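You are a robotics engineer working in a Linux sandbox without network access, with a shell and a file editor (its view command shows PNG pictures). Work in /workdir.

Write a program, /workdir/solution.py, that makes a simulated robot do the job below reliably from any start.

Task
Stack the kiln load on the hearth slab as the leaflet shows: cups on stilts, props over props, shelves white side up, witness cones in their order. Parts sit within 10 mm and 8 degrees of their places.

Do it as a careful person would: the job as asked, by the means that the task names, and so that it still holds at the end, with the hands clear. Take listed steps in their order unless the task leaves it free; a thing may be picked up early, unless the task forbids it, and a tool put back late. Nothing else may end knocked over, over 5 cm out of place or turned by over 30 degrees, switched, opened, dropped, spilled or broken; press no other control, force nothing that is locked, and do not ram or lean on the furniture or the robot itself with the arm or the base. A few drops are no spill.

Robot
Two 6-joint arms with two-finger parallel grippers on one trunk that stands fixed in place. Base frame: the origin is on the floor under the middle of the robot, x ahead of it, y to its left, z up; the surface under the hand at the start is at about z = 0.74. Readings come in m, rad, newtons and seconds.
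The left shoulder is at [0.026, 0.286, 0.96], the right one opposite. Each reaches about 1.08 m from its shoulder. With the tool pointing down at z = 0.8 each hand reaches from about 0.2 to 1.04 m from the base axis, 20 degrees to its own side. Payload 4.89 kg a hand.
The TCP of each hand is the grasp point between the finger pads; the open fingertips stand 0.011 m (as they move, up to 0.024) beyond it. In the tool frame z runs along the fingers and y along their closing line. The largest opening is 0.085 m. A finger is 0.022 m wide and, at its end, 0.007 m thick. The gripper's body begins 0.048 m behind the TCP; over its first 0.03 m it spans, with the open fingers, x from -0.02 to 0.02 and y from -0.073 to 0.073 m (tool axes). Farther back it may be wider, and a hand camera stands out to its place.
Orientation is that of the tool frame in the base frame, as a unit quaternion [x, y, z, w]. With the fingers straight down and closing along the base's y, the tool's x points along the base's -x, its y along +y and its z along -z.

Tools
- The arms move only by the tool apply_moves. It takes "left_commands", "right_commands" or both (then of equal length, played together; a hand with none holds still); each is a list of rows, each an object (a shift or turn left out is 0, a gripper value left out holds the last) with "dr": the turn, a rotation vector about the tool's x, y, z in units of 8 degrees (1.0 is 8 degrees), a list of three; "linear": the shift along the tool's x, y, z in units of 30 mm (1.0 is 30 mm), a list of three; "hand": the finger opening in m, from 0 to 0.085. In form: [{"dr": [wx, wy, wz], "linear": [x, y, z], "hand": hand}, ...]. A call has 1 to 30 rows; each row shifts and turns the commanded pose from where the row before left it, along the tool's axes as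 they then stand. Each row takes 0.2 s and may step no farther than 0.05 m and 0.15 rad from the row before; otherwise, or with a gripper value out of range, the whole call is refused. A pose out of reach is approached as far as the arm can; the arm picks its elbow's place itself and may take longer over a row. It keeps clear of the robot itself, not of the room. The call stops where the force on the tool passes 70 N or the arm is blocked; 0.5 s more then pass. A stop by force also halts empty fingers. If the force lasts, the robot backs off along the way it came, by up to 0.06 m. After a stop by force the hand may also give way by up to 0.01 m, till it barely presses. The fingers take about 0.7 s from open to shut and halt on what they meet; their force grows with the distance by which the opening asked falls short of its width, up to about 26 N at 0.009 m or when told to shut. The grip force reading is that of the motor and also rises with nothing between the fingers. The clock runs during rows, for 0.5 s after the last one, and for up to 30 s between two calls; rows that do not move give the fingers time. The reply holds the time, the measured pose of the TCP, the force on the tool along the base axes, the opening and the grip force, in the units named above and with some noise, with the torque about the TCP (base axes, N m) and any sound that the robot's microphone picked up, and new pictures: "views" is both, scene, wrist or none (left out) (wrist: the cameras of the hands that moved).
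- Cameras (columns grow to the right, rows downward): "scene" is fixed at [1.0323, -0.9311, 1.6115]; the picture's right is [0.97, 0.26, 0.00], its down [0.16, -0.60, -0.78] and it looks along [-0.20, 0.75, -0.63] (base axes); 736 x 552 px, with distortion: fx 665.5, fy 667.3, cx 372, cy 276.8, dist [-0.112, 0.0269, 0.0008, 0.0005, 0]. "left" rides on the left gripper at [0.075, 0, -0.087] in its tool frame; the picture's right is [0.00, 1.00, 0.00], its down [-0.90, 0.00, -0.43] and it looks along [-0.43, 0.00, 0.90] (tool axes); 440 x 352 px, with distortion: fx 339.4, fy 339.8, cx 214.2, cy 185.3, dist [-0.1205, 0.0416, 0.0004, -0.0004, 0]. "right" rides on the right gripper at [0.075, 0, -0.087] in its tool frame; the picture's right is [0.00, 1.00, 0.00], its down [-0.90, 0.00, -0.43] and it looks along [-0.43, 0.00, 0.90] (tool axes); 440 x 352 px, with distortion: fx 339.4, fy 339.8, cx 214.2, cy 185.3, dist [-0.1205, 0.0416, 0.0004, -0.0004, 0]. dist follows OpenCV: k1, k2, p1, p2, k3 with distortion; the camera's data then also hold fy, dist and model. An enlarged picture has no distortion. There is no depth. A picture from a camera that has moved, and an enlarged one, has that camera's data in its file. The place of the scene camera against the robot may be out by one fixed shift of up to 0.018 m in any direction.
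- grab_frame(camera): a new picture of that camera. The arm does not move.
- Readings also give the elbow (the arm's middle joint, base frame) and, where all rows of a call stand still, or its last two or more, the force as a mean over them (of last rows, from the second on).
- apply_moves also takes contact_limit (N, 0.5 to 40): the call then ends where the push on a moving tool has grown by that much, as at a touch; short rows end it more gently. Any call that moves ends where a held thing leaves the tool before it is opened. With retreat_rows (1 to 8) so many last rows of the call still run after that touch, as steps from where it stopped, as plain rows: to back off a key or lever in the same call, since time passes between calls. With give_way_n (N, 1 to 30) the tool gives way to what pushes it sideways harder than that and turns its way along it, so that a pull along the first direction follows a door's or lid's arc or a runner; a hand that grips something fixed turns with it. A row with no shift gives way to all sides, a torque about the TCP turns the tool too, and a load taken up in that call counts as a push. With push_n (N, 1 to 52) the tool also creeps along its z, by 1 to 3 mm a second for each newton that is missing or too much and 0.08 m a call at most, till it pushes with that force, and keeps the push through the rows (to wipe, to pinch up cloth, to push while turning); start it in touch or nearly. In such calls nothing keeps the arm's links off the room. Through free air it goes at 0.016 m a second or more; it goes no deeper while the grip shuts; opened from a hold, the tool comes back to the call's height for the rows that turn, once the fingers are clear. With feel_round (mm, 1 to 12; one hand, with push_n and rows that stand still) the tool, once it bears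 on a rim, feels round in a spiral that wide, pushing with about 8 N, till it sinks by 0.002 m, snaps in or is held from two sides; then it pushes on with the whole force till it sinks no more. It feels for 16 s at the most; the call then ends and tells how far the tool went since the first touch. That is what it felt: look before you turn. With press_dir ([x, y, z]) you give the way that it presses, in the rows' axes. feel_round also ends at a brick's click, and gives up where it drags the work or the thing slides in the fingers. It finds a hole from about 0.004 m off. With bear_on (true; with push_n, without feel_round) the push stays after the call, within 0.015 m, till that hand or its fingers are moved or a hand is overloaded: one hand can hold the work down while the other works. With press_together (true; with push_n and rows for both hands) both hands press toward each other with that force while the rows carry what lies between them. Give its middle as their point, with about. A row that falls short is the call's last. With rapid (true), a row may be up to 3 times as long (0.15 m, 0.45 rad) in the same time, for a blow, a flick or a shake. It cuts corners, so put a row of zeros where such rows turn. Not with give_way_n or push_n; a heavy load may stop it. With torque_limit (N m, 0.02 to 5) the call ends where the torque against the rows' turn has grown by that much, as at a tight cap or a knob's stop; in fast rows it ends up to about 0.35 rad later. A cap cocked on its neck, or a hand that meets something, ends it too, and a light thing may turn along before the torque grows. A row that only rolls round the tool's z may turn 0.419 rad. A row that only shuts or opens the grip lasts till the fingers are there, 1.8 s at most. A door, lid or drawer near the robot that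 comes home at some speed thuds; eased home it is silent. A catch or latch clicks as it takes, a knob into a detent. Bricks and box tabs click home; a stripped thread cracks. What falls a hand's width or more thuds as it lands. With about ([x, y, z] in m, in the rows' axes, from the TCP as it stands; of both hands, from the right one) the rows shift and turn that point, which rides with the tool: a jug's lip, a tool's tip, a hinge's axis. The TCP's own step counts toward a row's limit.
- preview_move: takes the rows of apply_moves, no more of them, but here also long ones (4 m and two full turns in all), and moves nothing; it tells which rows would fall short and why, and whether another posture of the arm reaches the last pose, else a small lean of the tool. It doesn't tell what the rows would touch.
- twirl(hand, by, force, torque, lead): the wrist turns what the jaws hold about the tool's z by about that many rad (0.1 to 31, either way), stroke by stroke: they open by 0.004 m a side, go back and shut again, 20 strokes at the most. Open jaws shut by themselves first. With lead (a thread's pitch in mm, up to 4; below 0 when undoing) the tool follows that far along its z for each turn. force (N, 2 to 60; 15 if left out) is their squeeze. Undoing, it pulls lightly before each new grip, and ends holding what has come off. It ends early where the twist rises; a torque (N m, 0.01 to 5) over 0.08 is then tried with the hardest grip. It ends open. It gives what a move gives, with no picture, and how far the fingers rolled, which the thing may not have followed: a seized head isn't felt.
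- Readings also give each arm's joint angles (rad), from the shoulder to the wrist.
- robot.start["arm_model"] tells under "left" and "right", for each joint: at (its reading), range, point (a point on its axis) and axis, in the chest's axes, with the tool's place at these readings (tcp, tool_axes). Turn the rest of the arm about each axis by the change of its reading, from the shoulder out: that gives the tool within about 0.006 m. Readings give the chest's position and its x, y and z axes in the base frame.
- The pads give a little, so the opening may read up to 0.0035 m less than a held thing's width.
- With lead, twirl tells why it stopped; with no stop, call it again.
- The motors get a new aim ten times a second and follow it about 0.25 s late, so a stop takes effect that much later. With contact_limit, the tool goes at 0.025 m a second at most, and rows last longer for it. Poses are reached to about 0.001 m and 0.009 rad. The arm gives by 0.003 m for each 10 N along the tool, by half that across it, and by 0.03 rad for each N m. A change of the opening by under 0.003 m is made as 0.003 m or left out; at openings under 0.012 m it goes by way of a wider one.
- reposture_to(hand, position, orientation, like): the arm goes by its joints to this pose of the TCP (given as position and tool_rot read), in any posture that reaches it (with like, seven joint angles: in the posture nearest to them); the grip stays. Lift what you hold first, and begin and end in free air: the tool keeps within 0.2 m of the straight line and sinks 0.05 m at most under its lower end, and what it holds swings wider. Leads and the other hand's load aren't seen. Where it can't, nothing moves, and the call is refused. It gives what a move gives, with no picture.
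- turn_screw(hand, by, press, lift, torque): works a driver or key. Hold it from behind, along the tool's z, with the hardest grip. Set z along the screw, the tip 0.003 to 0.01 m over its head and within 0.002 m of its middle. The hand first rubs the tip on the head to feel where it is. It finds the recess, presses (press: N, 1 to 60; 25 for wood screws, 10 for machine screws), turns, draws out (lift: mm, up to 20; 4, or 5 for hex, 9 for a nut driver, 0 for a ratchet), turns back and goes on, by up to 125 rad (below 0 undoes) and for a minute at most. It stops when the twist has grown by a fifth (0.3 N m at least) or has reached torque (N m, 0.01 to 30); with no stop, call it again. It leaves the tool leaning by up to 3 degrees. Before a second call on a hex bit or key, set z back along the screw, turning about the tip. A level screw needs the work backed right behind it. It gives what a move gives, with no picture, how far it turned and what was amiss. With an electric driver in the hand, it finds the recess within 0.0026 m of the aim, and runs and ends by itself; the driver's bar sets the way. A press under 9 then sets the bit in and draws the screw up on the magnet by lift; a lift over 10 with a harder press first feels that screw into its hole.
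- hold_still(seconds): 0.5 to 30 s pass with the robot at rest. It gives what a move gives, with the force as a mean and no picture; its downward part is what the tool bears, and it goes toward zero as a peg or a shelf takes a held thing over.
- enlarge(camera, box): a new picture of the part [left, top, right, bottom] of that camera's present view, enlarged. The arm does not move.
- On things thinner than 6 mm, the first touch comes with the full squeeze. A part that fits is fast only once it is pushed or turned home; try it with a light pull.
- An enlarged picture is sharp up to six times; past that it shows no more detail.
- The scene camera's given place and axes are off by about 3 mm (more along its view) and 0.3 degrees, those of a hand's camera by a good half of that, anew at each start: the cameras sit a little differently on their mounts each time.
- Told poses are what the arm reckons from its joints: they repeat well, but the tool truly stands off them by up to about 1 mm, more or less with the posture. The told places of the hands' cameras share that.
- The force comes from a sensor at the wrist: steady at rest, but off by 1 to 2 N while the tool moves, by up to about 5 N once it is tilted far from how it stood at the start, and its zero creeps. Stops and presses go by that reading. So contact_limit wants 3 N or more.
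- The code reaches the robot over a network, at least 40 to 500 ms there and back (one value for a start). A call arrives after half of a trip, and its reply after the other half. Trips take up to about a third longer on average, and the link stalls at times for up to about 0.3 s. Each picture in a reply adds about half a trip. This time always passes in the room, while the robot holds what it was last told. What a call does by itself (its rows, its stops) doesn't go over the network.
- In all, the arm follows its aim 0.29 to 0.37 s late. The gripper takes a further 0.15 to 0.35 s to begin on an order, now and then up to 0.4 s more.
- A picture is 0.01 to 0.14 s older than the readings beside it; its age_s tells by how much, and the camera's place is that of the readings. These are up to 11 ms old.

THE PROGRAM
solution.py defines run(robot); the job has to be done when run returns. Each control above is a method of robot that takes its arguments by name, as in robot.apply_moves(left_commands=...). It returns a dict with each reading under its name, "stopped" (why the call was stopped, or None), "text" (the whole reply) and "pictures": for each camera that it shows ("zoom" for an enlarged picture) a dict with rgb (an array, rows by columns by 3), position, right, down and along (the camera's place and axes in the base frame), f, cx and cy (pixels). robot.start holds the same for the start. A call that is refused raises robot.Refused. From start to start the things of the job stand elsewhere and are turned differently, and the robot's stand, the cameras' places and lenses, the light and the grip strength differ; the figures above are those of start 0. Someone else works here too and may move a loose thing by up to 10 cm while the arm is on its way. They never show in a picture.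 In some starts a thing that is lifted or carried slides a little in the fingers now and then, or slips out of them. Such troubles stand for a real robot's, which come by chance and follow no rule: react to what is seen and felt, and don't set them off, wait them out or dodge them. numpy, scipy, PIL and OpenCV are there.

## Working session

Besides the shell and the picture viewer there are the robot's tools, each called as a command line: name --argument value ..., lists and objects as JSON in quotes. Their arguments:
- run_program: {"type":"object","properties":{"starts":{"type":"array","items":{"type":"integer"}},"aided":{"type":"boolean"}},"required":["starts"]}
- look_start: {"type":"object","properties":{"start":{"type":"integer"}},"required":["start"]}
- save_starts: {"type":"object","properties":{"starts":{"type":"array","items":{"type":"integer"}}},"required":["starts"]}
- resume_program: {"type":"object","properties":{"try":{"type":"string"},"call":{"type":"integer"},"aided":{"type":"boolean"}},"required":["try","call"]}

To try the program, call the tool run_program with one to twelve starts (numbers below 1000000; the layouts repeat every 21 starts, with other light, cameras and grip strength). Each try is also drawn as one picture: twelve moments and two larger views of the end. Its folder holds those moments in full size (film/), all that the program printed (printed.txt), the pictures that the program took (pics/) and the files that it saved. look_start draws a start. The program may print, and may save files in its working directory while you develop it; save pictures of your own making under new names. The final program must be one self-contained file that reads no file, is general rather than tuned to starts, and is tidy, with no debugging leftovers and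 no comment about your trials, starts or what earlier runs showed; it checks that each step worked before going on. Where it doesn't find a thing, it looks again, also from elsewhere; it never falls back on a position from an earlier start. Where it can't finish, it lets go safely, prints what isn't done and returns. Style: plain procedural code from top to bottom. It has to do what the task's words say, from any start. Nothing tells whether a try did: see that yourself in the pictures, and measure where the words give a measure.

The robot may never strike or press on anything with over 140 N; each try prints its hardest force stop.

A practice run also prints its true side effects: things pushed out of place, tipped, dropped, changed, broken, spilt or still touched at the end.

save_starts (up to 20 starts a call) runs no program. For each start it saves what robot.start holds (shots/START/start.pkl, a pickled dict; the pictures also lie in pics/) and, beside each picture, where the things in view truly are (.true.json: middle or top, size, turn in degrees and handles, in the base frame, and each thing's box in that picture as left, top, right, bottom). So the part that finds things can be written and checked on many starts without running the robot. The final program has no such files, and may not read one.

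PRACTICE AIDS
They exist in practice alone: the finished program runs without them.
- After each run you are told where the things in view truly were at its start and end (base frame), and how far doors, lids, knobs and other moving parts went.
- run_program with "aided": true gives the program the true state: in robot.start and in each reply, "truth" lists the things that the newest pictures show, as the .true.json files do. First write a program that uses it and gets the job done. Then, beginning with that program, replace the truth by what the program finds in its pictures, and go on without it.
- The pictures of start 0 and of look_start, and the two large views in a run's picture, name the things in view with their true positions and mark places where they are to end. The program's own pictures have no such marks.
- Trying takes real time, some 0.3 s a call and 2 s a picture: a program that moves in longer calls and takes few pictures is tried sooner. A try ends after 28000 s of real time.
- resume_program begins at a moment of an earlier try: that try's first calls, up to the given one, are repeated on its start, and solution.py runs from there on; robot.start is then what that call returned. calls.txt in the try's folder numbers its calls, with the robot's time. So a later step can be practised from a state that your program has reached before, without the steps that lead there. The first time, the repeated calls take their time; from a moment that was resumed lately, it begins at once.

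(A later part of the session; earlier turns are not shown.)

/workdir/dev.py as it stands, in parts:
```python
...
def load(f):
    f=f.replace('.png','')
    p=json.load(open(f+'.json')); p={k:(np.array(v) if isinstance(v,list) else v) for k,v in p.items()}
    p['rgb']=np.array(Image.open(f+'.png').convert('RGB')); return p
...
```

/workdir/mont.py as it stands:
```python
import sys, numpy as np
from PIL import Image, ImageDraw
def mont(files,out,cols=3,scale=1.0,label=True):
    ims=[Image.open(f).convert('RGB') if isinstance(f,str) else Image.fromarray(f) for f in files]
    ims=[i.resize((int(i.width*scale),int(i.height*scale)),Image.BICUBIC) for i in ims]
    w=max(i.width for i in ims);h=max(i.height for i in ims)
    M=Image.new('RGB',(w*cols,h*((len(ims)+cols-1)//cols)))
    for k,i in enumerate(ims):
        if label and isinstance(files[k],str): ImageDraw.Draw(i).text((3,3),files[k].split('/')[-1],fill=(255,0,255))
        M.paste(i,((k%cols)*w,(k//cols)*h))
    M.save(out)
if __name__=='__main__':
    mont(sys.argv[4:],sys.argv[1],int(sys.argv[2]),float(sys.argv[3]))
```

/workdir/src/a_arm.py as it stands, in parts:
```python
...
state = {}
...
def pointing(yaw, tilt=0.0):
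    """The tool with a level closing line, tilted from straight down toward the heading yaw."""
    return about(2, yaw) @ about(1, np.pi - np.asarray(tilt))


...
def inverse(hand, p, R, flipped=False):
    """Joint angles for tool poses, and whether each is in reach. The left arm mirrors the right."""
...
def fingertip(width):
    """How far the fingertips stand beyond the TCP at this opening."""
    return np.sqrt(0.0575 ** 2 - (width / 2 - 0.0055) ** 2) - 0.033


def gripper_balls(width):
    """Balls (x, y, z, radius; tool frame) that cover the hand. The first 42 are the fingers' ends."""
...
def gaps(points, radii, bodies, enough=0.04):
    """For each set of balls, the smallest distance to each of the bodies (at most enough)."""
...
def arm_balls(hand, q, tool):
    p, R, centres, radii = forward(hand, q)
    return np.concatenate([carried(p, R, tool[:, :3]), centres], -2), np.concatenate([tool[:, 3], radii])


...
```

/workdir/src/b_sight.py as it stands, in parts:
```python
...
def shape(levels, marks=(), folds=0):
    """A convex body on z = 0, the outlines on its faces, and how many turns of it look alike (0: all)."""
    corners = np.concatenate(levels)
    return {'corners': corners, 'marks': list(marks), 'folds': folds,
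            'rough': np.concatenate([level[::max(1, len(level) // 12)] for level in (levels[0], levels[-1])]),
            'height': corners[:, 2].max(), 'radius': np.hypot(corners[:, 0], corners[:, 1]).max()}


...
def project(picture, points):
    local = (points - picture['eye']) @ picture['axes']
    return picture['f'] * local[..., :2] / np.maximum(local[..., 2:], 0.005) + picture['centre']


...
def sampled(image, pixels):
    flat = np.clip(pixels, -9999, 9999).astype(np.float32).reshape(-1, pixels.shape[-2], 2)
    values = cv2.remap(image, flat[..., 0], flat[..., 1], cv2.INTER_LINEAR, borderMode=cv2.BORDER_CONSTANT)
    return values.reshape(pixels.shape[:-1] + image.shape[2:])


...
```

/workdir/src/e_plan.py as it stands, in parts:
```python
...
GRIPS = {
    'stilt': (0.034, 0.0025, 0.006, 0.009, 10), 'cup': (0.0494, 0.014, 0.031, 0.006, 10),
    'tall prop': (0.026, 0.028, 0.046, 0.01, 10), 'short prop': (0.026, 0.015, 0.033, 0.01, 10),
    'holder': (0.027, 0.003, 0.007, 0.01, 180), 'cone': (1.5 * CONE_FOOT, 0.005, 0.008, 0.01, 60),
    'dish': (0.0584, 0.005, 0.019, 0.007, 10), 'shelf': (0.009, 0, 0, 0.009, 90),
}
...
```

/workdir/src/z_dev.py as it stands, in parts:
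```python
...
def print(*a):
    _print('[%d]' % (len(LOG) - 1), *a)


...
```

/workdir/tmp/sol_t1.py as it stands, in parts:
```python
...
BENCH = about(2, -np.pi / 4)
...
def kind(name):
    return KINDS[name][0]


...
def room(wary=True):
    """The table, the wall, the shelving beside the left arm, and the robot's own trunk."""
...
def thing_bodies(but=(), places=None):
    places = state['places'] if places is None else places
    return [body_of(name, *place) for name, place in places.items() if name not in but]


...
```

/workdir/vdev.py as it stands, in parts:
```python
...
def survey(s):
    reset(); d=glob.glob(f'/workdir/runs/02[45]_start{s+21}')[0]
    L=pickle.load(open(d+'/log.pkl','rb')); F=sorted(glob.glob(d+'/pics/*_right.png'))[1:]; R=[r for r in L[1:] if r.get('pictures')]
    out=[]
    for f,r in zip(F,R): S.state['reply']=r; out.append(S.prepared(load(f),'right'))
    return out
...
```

```bash
cd /workdir; cat > tmp/t2.py <<'E'
from vdev import *
for s,n in ((2,'second short prop'),(4,'third tall prop'),(5,'third tall prop'),(16,'third tall prop'),(17,'third tall prop'),(18,'second short prop'),(19,'second short prop'),(20,'first tall prop'),(6,'pink cone')):
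    S.state.update(pickle.load(open(f'tmp/world{s}.pkl','rb'))); pl=S.state['places']
    o,A=pl[n]; print(s,n,o,'dR %.3f'%np.hypot(*(o[:2]-[.06,-.42])))
    w,low,contact=S.GRIPS[S.kind(n)][:3]
    for hand in S.HANDS:
      B=S.room(False)+S.state['clutter']+S.thing_bodies([n]); names=['table','wall','shelving','tr','head','base']+['clut']*len(S.state['clutter'])+[b['name'] for b in S.thing_bodies([n])]
      for fl in (False,True):
        yaw,tilt=(a.ravel() for a in np.meshgrid(np.radians(np.arange(0,360,5)),np.radians(np.arange(-90,91,5))))
        R=S.pointing(yaw,tilt); p=o*[1,1,0]+[0,0,.744+contact]-(S.fingertip(w)-.008)*R[...,2]
        q,ok=S.inverse(hand,p,R,fl)
        if not ok.any(): print('  ',hand,fl,'no ik'); continue
        G=S.gaps(*S.arm_balls(hand,q[ok],S.gripper_balls(w+.014)),B,.05); g=np.minimum(G.min(1),.02)+.01*np.minimum(G[:,2],.05); k=g.argmax()
        print('  ',hand,fl,'best gap %.3f'%G[k].min(),names[G[k].argmin()],'shelving %.3f'%G[k,2],'yaw',np.degrees(yaw[ok][k]).round(),'tilt',np.degrees(tilt[ok][k]).round(),q[ok][k],'n>5mm',(G.min(1)>.005).sum())
E
python3 - < tmp/t2.py; python3 mont.py tmp/m.png 2 0.9 shots/4/pics/000_scene.png shots/2/pics/000_scene.png shots/19/pics/000_scene.png shots/5/pics/000_scene.png
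```

```text
2 second short prop [0.77 0.43 0.74] dR 1.112
   right False no ik
   right True no ik
   left False best gap -0.027 green cup shelving -0.027 yaw 235.0 tilt -70.0 [ 0.09  1.11  1.64  3.7   2.52 -2.61] n>5mm 0
   left True best gap -0.023 shelving shelving -0.023 yaw 245.0 tilt -65.0 [ 0.1   1.11  1.02 -0.4  -2.6   0.89] n>5mm 0
4 third tall prop [0.78 0.44 0.74] dR 1.124
   right False no ik
   right True no ik
   left False best gap -0.015 first tall prop shelving -0.012 yaw 250.0 tilt -75.0 [ 0.12  1.15  1.47  3.32  2.8  -2.3 ] n>5mm 0
   left True best gap -0.010 shelving shelving -0.010 yaw 250.0 tilt -70.0 [ 0.11  1.2   0.85 -0.52 -2.72  0.96] n>5mm 0
5 third tall prop [0.75 0.42 0.74] dR 1.086
   right False best gap -0.027 second tall prop shelving 0.050 yaw 55.0 tilt 60.0 [ 0.7   1.62  0.22  2.88  1.35 -0.13] n>5mm 0
   right True no ik
   left False best gap -0.010 leaflet shelving -0.007 yaw 260.0 tilt -75.0 [ 0.17  1.02  1.53  2.56  2.88 -1.58] n>5mm 0
   left True best gap -0.010 leaflet shelving 0.002 yaw 250.0 tilt -75.0 [ 0.16  1.17  0.98 -0.4  -2.82  0.95] n>5mm 0
16 third tall prop [0.78 0.37 0.74] dR 1.072
   right False best gap -0.006 second tall prop shelving 0.050 yaw 35.0 tilt 50.0 [0.73 1.54 0.27 2.68 1.66 0.08] n>5mm 0
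   right True best gap -0.023 leaflet shelving 0.050 yaw 235.0 tilt -90.0 [ 0.63  1.52  0.29  0.24 -1.24 -0.  ] n>5mm 0
   left False best gap -0.015 leaflet shelving -0.013 yaw 230.0 tilt -65.0 [ 0.15  1.03  1.68  3.54  2.46 -2.53] n>5mm 0
   left True best gap -0.015 shelving shelving -0.015 yaw 220.0 tilt -75.0 [ 0.13  0.86  1.54  0.45 -2.36  0.28] n>5mm 0
17 third tall prop [0.78 0.36 0.74] dR 1.059
   right False best gap 0.005 leaflet shelving 0.050 yaw 205.0 tilt -50.0 [ 0.76  1.52  0.32  2.68  1.81 -2.93] n>5mm 0
   right True best gap -0.012 second short prop shelving 0.050 yaw 225.0 tilt -80.0 [ 0.67  1.49  0.23 -0.02 -1.46 -0.02] n>5mm 0
   left False best gap -0.014 leaflet shelving -0.005 yaw 235.0 tilt -60.0 [ 0.18  0.97  1.66  3.25  2.48 -2.31] n>5mm 0
   left True best gap -0.007 shelving shelving -0.007 yaw 220.0 tilt -75.0 [ 0.16  0.87  1.51  0.42 -2.39  0.29] n>5mm 0
18 second short prop [0.8  0.32 0.74] dR 1.051
   right False best gap 0.012 blue cup shelving 0.050 yaw 195.0 tilt -50.0 [ 0.74  1.57  0.24  2.62  1.93 -2.82] n>5mm 5
   right True best gap -0.016 green cup shelving 0.050 yaw 220.0 tilt -80.0 [ 0.64  1.46  0.34  0.05 -1.52 -0.01] n>5mm 0
   left False best gap -0.004 leaflet shelving -0.003 yaw 220.0 tilt -60.0 [ 0.18  1.02  1.65  3.51  2.3  -2.6 ] n>5mm 0
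   left True best gap -0.001 shelving shelving -0.001 yaw 215.0 tilt -75.0 [ 0.19  0.92  1.45  0.43 -2.34  0.26] n>5mm 0
19 second short prop [0.84 0.37 0.74] dR 1.110
   right False no ik
   right True no ik
   left False best gap -0.017 leaflet shelving -0.015 yaw 55.0 tilt 60.0 [0.14 1.06 1.47 3.2  2.45 0.78] n>5mm 0
   left True best gap -0.012 leaflet shelving -0.009 yaw 230.0 tilt -70.0 [ 0.15  1.08  1.06 -0.04 -2.5   0.51] n>5mm 0
20 first tall prop [0.77 0.39 0.74] dR 1.072
   right False best gap 0.003 second short prop shelving 0.050 yaw 30.0 tilt 55.0 [0.78 1.6  0.2  2.75 1.78 0.15] n>5mm 0
   right True best gap -0.012 leaflet shelving 0.050 yaw 225.0 tilt -90.0 [ 0.71  1.51  0.31  0.25 -1.49 -0.  ] n>5mm 0
   left False best gap -0.018 leaflet shelving -0.014 yaw 55.0 tilt 65.0 [0.15 1.01 1.69 3.46 2.52 0.71] n>5mm 0
   left True best gap -0.014 shelving shelving -0.014 yaw 225.0 tilt -80.0 [ 0.14  0.88  1.57  0.59 -2.48  0.23] n>5mm 0
6 pink cone [ 1.08 -0.21  0.74] dR 1.042
   right False best gap -0.002 rack shelving 0.050 yaw 230.0 tilt -55.0 [-0.1   1.57  0.31  2.56  0.83  2.44] n>5mm 0
   right True best gap -0.026 rack shelving 0.050 yaw 195.0 tilt -75.0 [ 0.01  1.5   0.27 -0.07 -1.33 -0.07] n>5mm 0
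   left False no ik
   left True no ik
```

View /workdir/tmp/m.png

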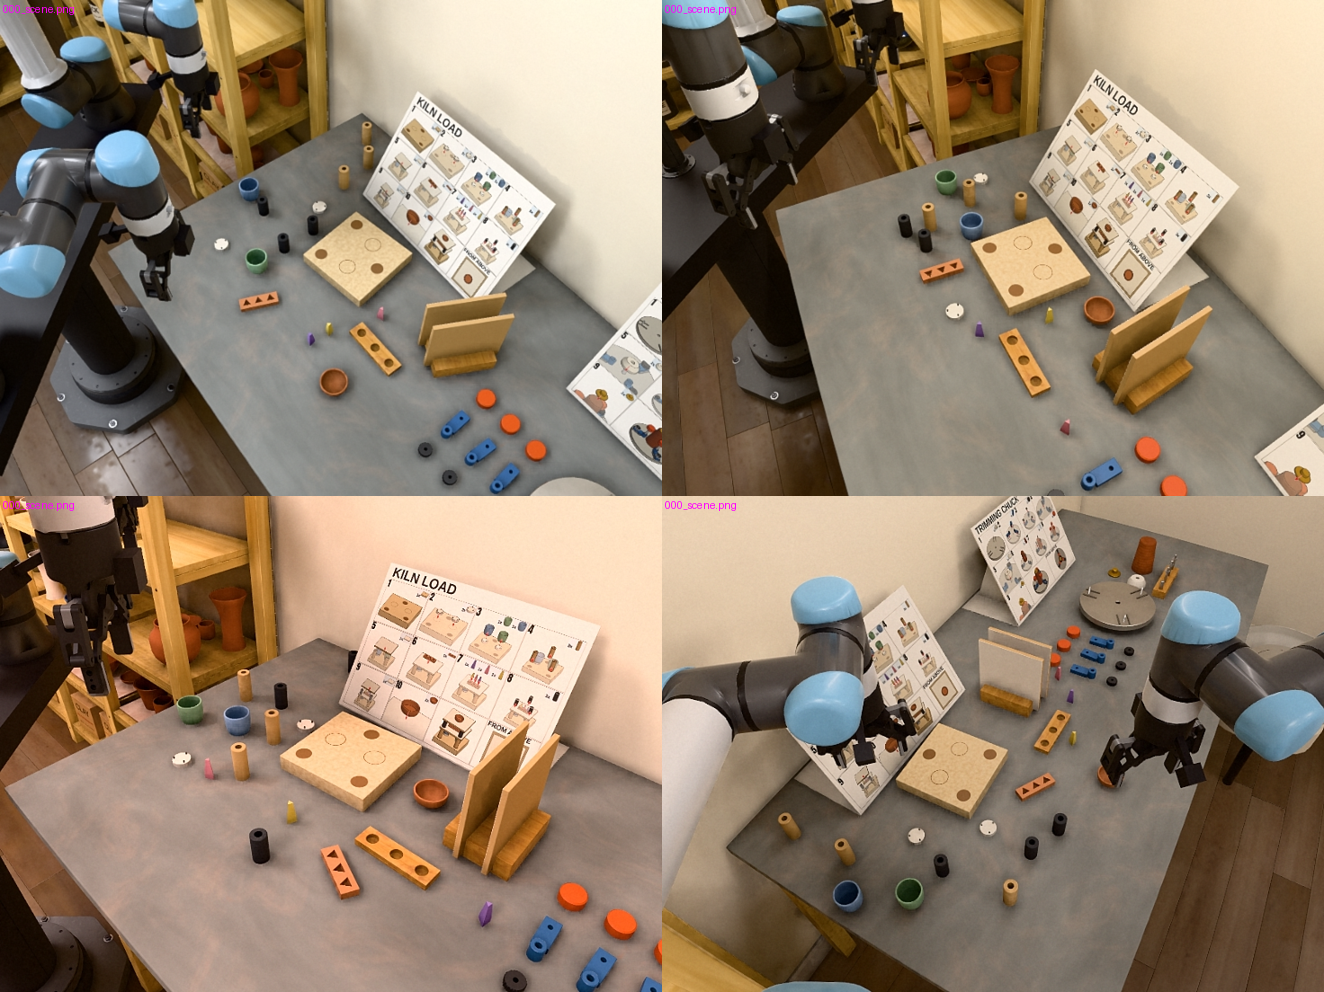

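```bash
cd /workdir; cat > tmp/t2.py <<'E'
from vdev import *
def topv(Ps,z,a=(-.2,.5),b=(1.0,.3),res=.002):
    A,B=np.meshgrid(np.arange(*a,res),np.arange(*b,-res)); X=np.stack([A,B,A*0+z],-1)@S.BENCH.T
    im=np.zeros(A.shape+(3,)); w=np.zeros(A.shape)
    for P in Ps:
        uv=S.project(P,X); f=S.sampled(P['free'],uv)*(w==0); im+=S.sampled(P['rgb'],uv)*f[...,None]; w+=f
    im=im.astype(np.uint8)
    for g in np.arange(-.2,1,.1):
        j=int(round((g-a[0])/res)); i=int(round((b[0]-g)/res))
        if 0<=j<im.shape[1]: im[::3,j]=(0,255,255)
        if 0<=i<im.shape[0]: im[i,::3]=(0,255,255)
    return im
ims=[]
for s in (2,4,19,5,18,16,6,12):
    P=survey(s); ims.append(topv([P[5],P[6],P[4]],.74))
mont(ims,'tmp/m.png',4,1)
E
python3 - < tmp/t2.py; grep -l leant runs/*/printed.txt; grep -h leant runs/*/printed.txt | cut -c1-300 | head
```

```text
runs/012_start18/printed.txt
runs/013_start18/printed.txt
the left forearm leant on something, up to 31 N
the left forearm leant on something, up to 31 N
the left forearm leant on something, up to 29 N
the left forearm leant on something, up to 27 N
the left forearm leant on something, up to 36 N
the left forearm leant on something, up to 26 N
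the left forearm leant on something, up to 25 N
the left forearm leant on something, up to 37 N
0.15 [0.216 0.155 1.51  1.562 1.438 0.974]  ['the left forearm leant on something, up to 20 N']
0.3 [0.209 0.185 1.487 1.59  1.475 1.026]  ['the left forearm leant on something, up to 41 N']
```

View /workdir/tmp/m.png

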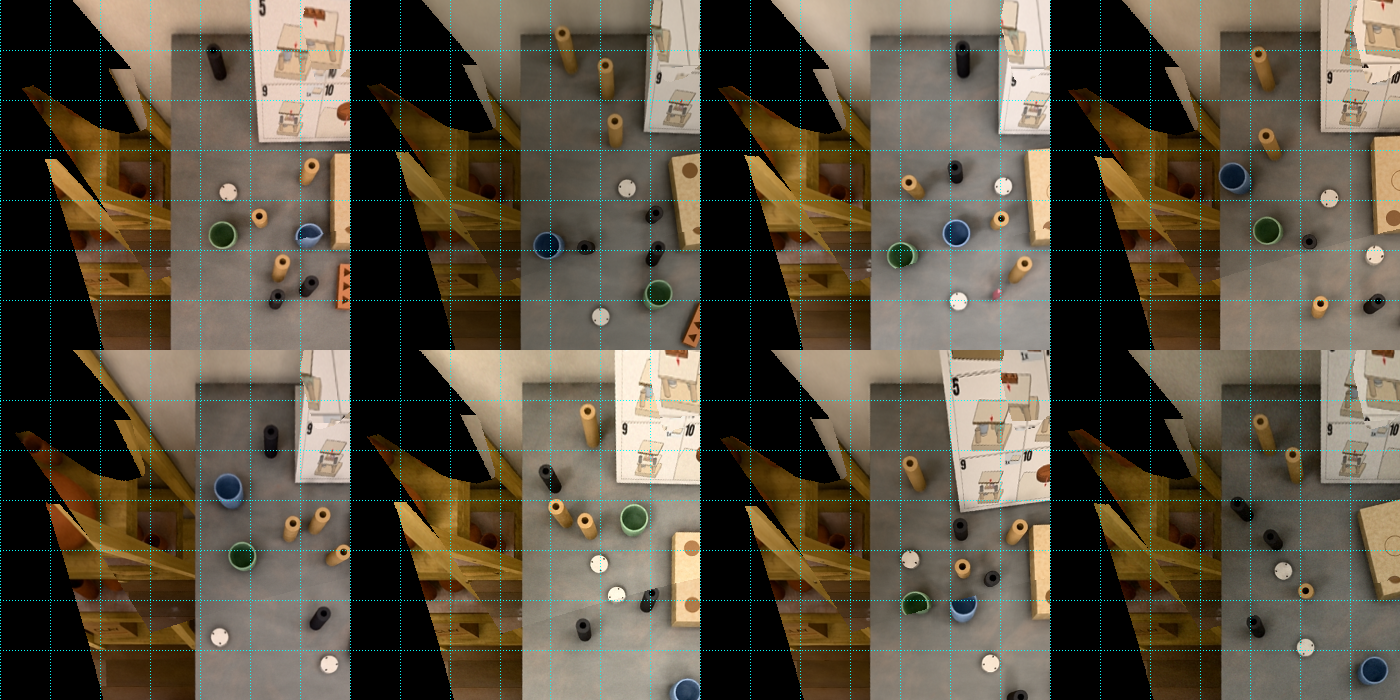

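```bash
cd /workdir; wc -l src/*.py; cat mk.sh build.sh; cat src/a_arm.py
```

```text
  315 src/a_arm.py
  371 src/b_sight.py
   65 src/c_world.py
  161 src/d_find.py
  157 src/e_plan.py
  101 src/f_look.py
  159 src/g_do.py
   66 src/z_base.py
   43 src/z_dev.py
   39 src/z_survey_test.py
   37 src/z_t.py
   40 src/z_t2.py
 1554 total
#!/bin/bash
cd /workdir; ./build.sh a_arm b_sight c_world d_find e_plan f_look g_do "$@"; python3 -c "import solution"
#!/bin/bash
# build.sh parts...
cd /workdir; for f in "$@"; do cat src/$f.py; done > solution.py
from itertools import islice, product

import cv2
import numpy as np
from scipy.spatial.transform import Rotation

UP = np.array([0.0, 0.0, 1.0])
TABLE = 0.74
HANDS = ('right', 'left')

# Everything that the program knows while it runs.
state = {}
chance = np.random.default_rng(0)


# ---------------------------------------------------------------- geometry

def unit(v):
    v = np.asarray(v, float)
    return v / np.linalg.norm(v, axis=-1, keepdims=True)


def about(axis, angle):
    """Rotation matrices about the x, y or z axis (0, 1, 2)."""
    angle = np.asarray(angle, float)
    i, j = (axis + 1) % 3, (axis + 2) % 3
    R = np.zeros(angle.shape + (3, 3))
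    R[..., axis, axis] = 1
    R[..., i, i] = R[..., j, j] = np.cos(angle)
    R[..., j, i], R[..., i, j] = np.sin(angle), -np.sin(angle)
    return R


def turn_vector(R):
    return Rotation.from_matrix(R).as_rotvec()


def turn_matrix(v):
    return Rotation.from_rotvec(v).as_matrix()


def heading(v):
    return np.arctan2(v[..., 1], v[..., 0])


def wrap(angle, period=2 * np.pi):
    return (angle + period / 2) % period - period / 2


def pointing(yaw, tilt=0.0):
    """The tool with a level closing line, tilted from straight down toward the heading yaw."""
    return about(2, yaw) @ about(1, np.pi - np.asarray(tilt))


def carried(p, R, points):
    """Points of a frame (or of each of many frames) in the base frame."""
    return np.asarray(p)[..., None, :] + points @ np.swapaxes(R, -1, -2)


# ---------------------------------------------------------------- the arms

SHOULDER = np.array([0.06, -0.42, 0.96])
UPPER_ARM, FOREARM, SIDE_STEP, WRIST, HAND_LENGTH = 0.425, 0.392, 0.134, 0.100, 0.242
JOINT_RANGE = np.array([[-2.9, 2.9], [-1.6, 1.9], [0.2, 2.7], [-1.08, 4.68], [-2.88, 2.88], [-2.98, 2.98]])
CAMERA_PLACE = np.array([0.075, 0.0, -0.087])
CAMERA_LEAN = np.radians(25.4)
WIDEST = 0.085
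FRAME, BORDER = np.array([440, 352]), 20


def mirror(hand):
    return np.array([1.0, 1.0 if hand == 'right' else -1.0, 1.0])


def inverse(hand, p, R, flipped=False):
    """Joint angles for tool poses, and whether each is in reach. The left arm mirrors the right."""
    m = mirror(hand)
    x, z = R[..., 0] * m, R[..., 2] * m
    w = p * m - HAND_LENGTH * z - SHOULDER
    pan = heading(w) - np.arcsin(np.clip(SIDE_STEP / np.hypot(w[..., 0], w[..., 1]), -1, 1))
    x, z, w = (np.einsum('...ji,...j->...i', about(2, pan), v) for v in (x, z, w))
    side = np.where(flipped, -1.0, 1.0)
    bend = side * np.arccos(np.clip(z[..., 1], -1, 1))
    pitch = np.arctan2(-side * z[..., 0], -side * z[..., 2])
    c, s = np.cos(pitch), np.sin(pitch)
    roll = np.arctan2(np.sin(bend) * x[..., 1] + np.cos(bend) * (s * x[..., 0] + c * x[..., 2]),
                      s * x[..., 2] - c * x[..., 0])
    out, up = w[..., 0] - WRIST * c, w[..., 2] + WRIST * s
    elbow = np.arccos(np.clip((out ** 2 + up ** 2 - UPPER_ARM ** 2 - FOREARM ** 2)
                              / (2 * UPPER_ARM * FOREARM), -1, 1))
    lift = np.arctan2(out, up) - np.arctan2(FOREARM * np.sin(elbow), UPPER_ARM + FOREARM * np.cos(elbow))
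    wrist = wrap(lift + elbow - pitch - 1.8) + 1.8
    q = np.stack([pan, lift, elbow, wrist, bend, roll], -1)
    in_range = ((q >= JOINT_RANGE[:, 0]) & (q <= JOINT_RANGE[:, 1])).all(-1)
    return q, in_range & (np.abs(bend) > 0.2)


def forward(hand, q):
    """Tool position and axes for joint angles, and balls (centres, radii) that cover the arm."""
    q = np.asarray(q, float)
    pan = about(2, q[..., 0])
    upper = pan @ about(1, q[..., 1])
    fore = upper @ about(1, q[..., 2])
    wrist = fore @ about(1, -q[..., 3])
    R = wrist @ about(0, -q[..., 4]) @ about(1, q[..., 5]) @ np.array([[-1, 0, 0], [0, 0, 1], [0, 1, 0.0]])
    side = pan[..., 1]
    elbow = SHOULDER + UPPER_ARM * upper[..., 2]
    first = elbow + FOREARM * fore[..., 2]
    second = first + SIDE_STEP * side
    third = second + WRIST * wrist[..., 0]
    balls = [(elbow + d * side, 0.07) for d in (0.0, 0.07, 0.15)]
    balls += [(elbow + 0.138 * side - d * upper[..., 2], 0.06) for d in (0.1, 0.2)]
    balls += [(elbow + 0.007 * side + d * fore[..., 2], 0.046) for d in np.arange(0.06, 0.37, 0.03)]
    balls += [(first + d * side, 0.052) for d in (-0.025, 0.02, 0.07)]
    balls += [(second + d * wrist[..., 0], 0.05) for d in (-0.025, 0.015, 0.055)]
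    m = mirror(hand)
    return ((third + HAND_LENGTH * R[..., 2]) * m, R * m[:, None] * m,
            np.stack([b[0] for b in balls], -2) * m, np.array([b[1] for b in balls]))


def fingertip(width):
    """How far the fingertips stand beyond the TCP at this opening."""
    return np.sqrt(0.0575 ** 2 - (width / 2 - 0.0055) ** 2) - 0.033


def gripper_balls(width):
    """Balls (x, y, z, radius; tool frame) that cover the hand. The first 42 are the fingers' ends."""
    tip, half = fingertip(width), width / 2
    balls = []
    for s in (-1, 1):
        balls += [(x, s * (half + 0.0035), tip - d, 0.0035)
                  for x in (-0.0078, 0, 0.0078) for d in (0.0032, 0.011, 0.019, 0.027, 0.034)]
        balls += [(x, s * (half + 0.008), tip - d, 0.006) for x in (-0.004, 0.004) for d in (0.012, 0.022, 0.033)]
    for s in (-1, 1):
        inner, root = np.array([half + 0.008, tip - 0.045]), np.array([0.013, -0.0775])
        outer, crank = np.array([half + 0.024, tip - 0.051]), np.array([0.055 + 0.19 * half, -0.064 - 0.5 * half])
        for share in (0, 0.3, 0.6):
            y, z = inner + share * (root - inner)
            balls += [(x, s * y, z, 0.009) for x in (-0.011, 0.011)]
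        for share in (0, 0.33, 0.67, 1):
            y, z = outer + share * (crank - outer)
            balls += [(x, s * y, z, 0.01) for x in (-0.006, 0.006)]
        balls += [(0, s * 0.01, -0.068, 0.022), (0, s * 0.027, -0.088, 0.023)]
        balls += [(-0.044, s * 0.01, z, 0.018) for z in (-0.093, -0.115)]
    balls += [(0, 0, z, 0.044) for z in (-0.12, -0.145, -0.175)]
    balls += [(0, 0, z, 0.049) for z in (-0.205, -0.24, -0.272)]
    balls += [(0.08, 0, -0.102, 0.027), (0.05, 0, -0.118, 0.014)]
    return np.array(balls)


# ---------------------------------------------------------------- keeping clear

def solid(centre, R, half, round_=False, margin=0.025):
    """A box, or a cylinder about its z, that the robot passes no nearer than the margin."""
    return {'centre': np.asarray(centre, float), 'R': R, 'half': np.asarray(half, float),
            'round': round_, 'margin': margin}


def distance(body, points):
    local = np.abs((points - body['centre']) @ body['R'])
    if body['round']:
        d = np.stack([np.hypot(local[..., 0], local[..., 1]), local[..., 2]], -1) - body['half'][1:]
    else:
        d = local - body['half']
    return np.sqrt((np.maximum(d, 0) ** 2).sum(-1)) + np.minimum(d.max(-1), 0)


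def gaps(points, radii, bodies, enough=0.04):
    """For each set of balls, the smallest distance to each of the bodies (at most enough)."""
    least = np.full(points.shape[:-2] + (len(bodies),), enough)
    sets = points.reshape(-1, *points.shape[-2:])
    low, high = sets.min(0), sets.max(0)
    middle, spread = (low + high) / 2, np.linalg.norm(high - low, axis=-1) / 2 + radii
    for k, body in enumerate(bodies):
        near = distance(body, middle) - spread < enough
        if near.any():
            least[..., k] = np.minimum(enough, (distance(body, points[..., near, :]) - radii[near]).min(-1))
    return least


def arm_balls(hand, q, tool):
    p, R, centres, radii = forward(hand, q)
    return np.concatenate([carried(p, R, tool[:, :3]), centres], -2), np.concatenate([tool[:, 3], radii])


def arm_gap(hand, q, tool, bodies):
    return gaps(*arm_balls(hand, q, tool), bodies).min(-1)


def other(hand):
    return HANDS[hand == HANDS[0]]


def other_arm(hand, q=None):
    """Coarse bodies for the arm that does not move."""
    ends = np.array([[0, y, z, 0.055] for y in (-0.035, 0.035) for z in (-0.02, -0.08)]
                    + [[0.05, 0, -0.1, 0.06]] + [[0, 0, z, 0.055] for z in (-0.15, -0.21, -0.27)])
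    centres, radii = arm_balls(other(hand), joints(other(hand)) if q is None else q, ends)
    return [solid(c, np.eye(3), [r + 0.005] * 3, True) for c, r in zip(centres, radii)]


def between(a, b, step=0.012):
    """Joint angles on the way from a to b, about a step of the hand apart."""
    travel = np.abs(b - a) @ [0.9, 0.9, 0.6, 0.3, 0.25, 0.12]
    return np.linspace(a, b, int(travel / step) + 2)


def shifted(hand, q, shift):
    p, R = forward(hand, q)[:2]
    return inverse(hand, p + shift, R, q[4] < 0)


def find_way(hand, start, goal, tool, bodies):
    """Joint angles to pass through: straight if that is free, else over the top or round.

    The way comes no nearer to a body than its margin, or than one of the way's ends already is.
    """
    ends = gaps(*arm_balls(hand, np.array([start, goal]), tool), bodies)
    if ends[1].min() <= 0:
        return None
    allowed = np.minimum([body['margin'] for body in bodies], ends.min(0) - 0.002)

    def free(a, b):
        return bool((gaps(*arm_balls(hand, between(a, b), tool), bodies) >= allowed).all())

    def detours(q):
        home = unit((SHOULDER * mirror(hand) - forward(hand, q)[0]) * [1, 1, 0])
        inward = mirror(hand) * [0, 1, 0]
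        found = [(0.0, [])]
        for up, back, aside in ((0.03, 0, 0), (0.06, 0, 0), (0.1, 0, 0), (0.15, 0, 0), (0.22, 0, 0), (0.3, 0, 0),
                                (0.04, 0.05, 0), (0.1, 0.08, 0), (0, 0.1, 0), (0.03, 0.18, 0), (0.17, 0.15, 0),
                                (0.25, 0.25, 0), (0, 0, 0.06), (0.05, 0, 0.06), (0.12, 0, 0.08), (0.1, 0.1, 0.1)):
            via, ok = shifted(hand, q, up * UP + back * home + aside * inward)
            if ok and np.abs(via - q).max() < 1.5 and free(q, via):
                found.append((up + back + aside, [via]))
        return found

    if free(start, goal):
        return [start, goal]
    outs, backs = detours(start), detours(goal)
    options = sorted(((a + b, [start] + out, back + [goal]) for a, out in outs for b, back in backs),
                     key=lambda option: option[0])
    for _, out, back in options[1:]:
        if free(out[-1], back[0]):
            return out + back
    for _ in range(300):
        _, out, back = options[chance.integers(len(options))]
        via = (out[-1] + back[0]) / 2 + chance.normal(0, 1, 6) * [0.2, 0.3, 0.3, 0.5, 0.3, 0.5]
        via = np.clip(via, JOINT_RANGE[:, 0], JOINT_RANGE[:, 1])
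        if via[4] * goal[4] > 0.1 and free(out[-1], via) and free(via, back[0]):
            return out + [via] + back
    return None


# ---------------------------------------------------------------- moving

def noted(reply):
    state['reply'] = reply
    return reply


def reading(hand, name):
    return np.array(state['reply'][hand + '_' + name])


def pose(hand):
    return reading(hand, 'position'), Rotation.from_quat(reading(hand, 'tool_rot')).as_matrix()


def joints(hand):
    return np.delete(reading(hand, 'joint angles'), 2)


def opening(hand):
    return float(np.clip(reading(hand, 'opening'), 0, WIDEST))


def rows_between(p, R, p1, R1, step=0.048, turn=0.145):
    w = turn_vector(R.T @ R1)
    n = int(max(np.linalg.norm(p1 - p) / step, np.linalg.norm(w) / turn)) + 1
    return [{'linear': list((R @ turn_matrix(w * i / n)).T @ (p1 - p) / n / 0.03),
             'dr': list(w / n / np.radians(8))} for i in range(n)]


def send(hand, rows, views=None, **options):
    """Plays the rows, in as many calls as it takes. A call that is stopped is the last."""
    for i in range(0, len(rows), 30):
        if views and i + 30 >= len(rows):
            options['views'] = views
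        reply = noted(state['robot'].apply_moves(**{hand + '_commands': rows[i:i + 30]}, **options))
        if reply['stopped']:
            break
    return reply


def straight(hand, p, R=None, step=0.02, **options):
    now = pose(hand)
    return send(hand, rows_between(*now, p, now[1] if R is None else R, step), **options)


def follow(hand, way, pace=1.0, width=None, **options):
    """Moves through the joint angles of a way, easing into each corner."""
    rows, (p, R) = [], pose(hand)
    for a, b in zip(way[:-1], way[1:]):
        points, axes = forward(hand, np.linspace(a, b, 21))[:2]
        length = 20 * np.linalg.norm(np.diff(points, axis=0), axis=1).max()
        turn = 20 * np.linalg.norm(turn_vector(np.swapaxes(axes[:-1], 1, 2) @ axes[1:]), axis=1).max()
        n = int(max(length / 0.044, turn / 0.135, np.abs(b - a).max() / 0.2) / pace) + 1
        shares = np.r_[0.35, np.arange(1, n), n - 0.35, n] / n if n > 1 else np.array([0.5, 1.0])
        for p1, R1 in zip(*forward(hand, a + shares[:, None] * (b - a))[:2]):
            rows += rows_between(p, R, p1, R1)
            p, R = p1, R1
    if width is not None:
        rows[0]['hand'] = width
    return send(hand, rows, **options)
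```

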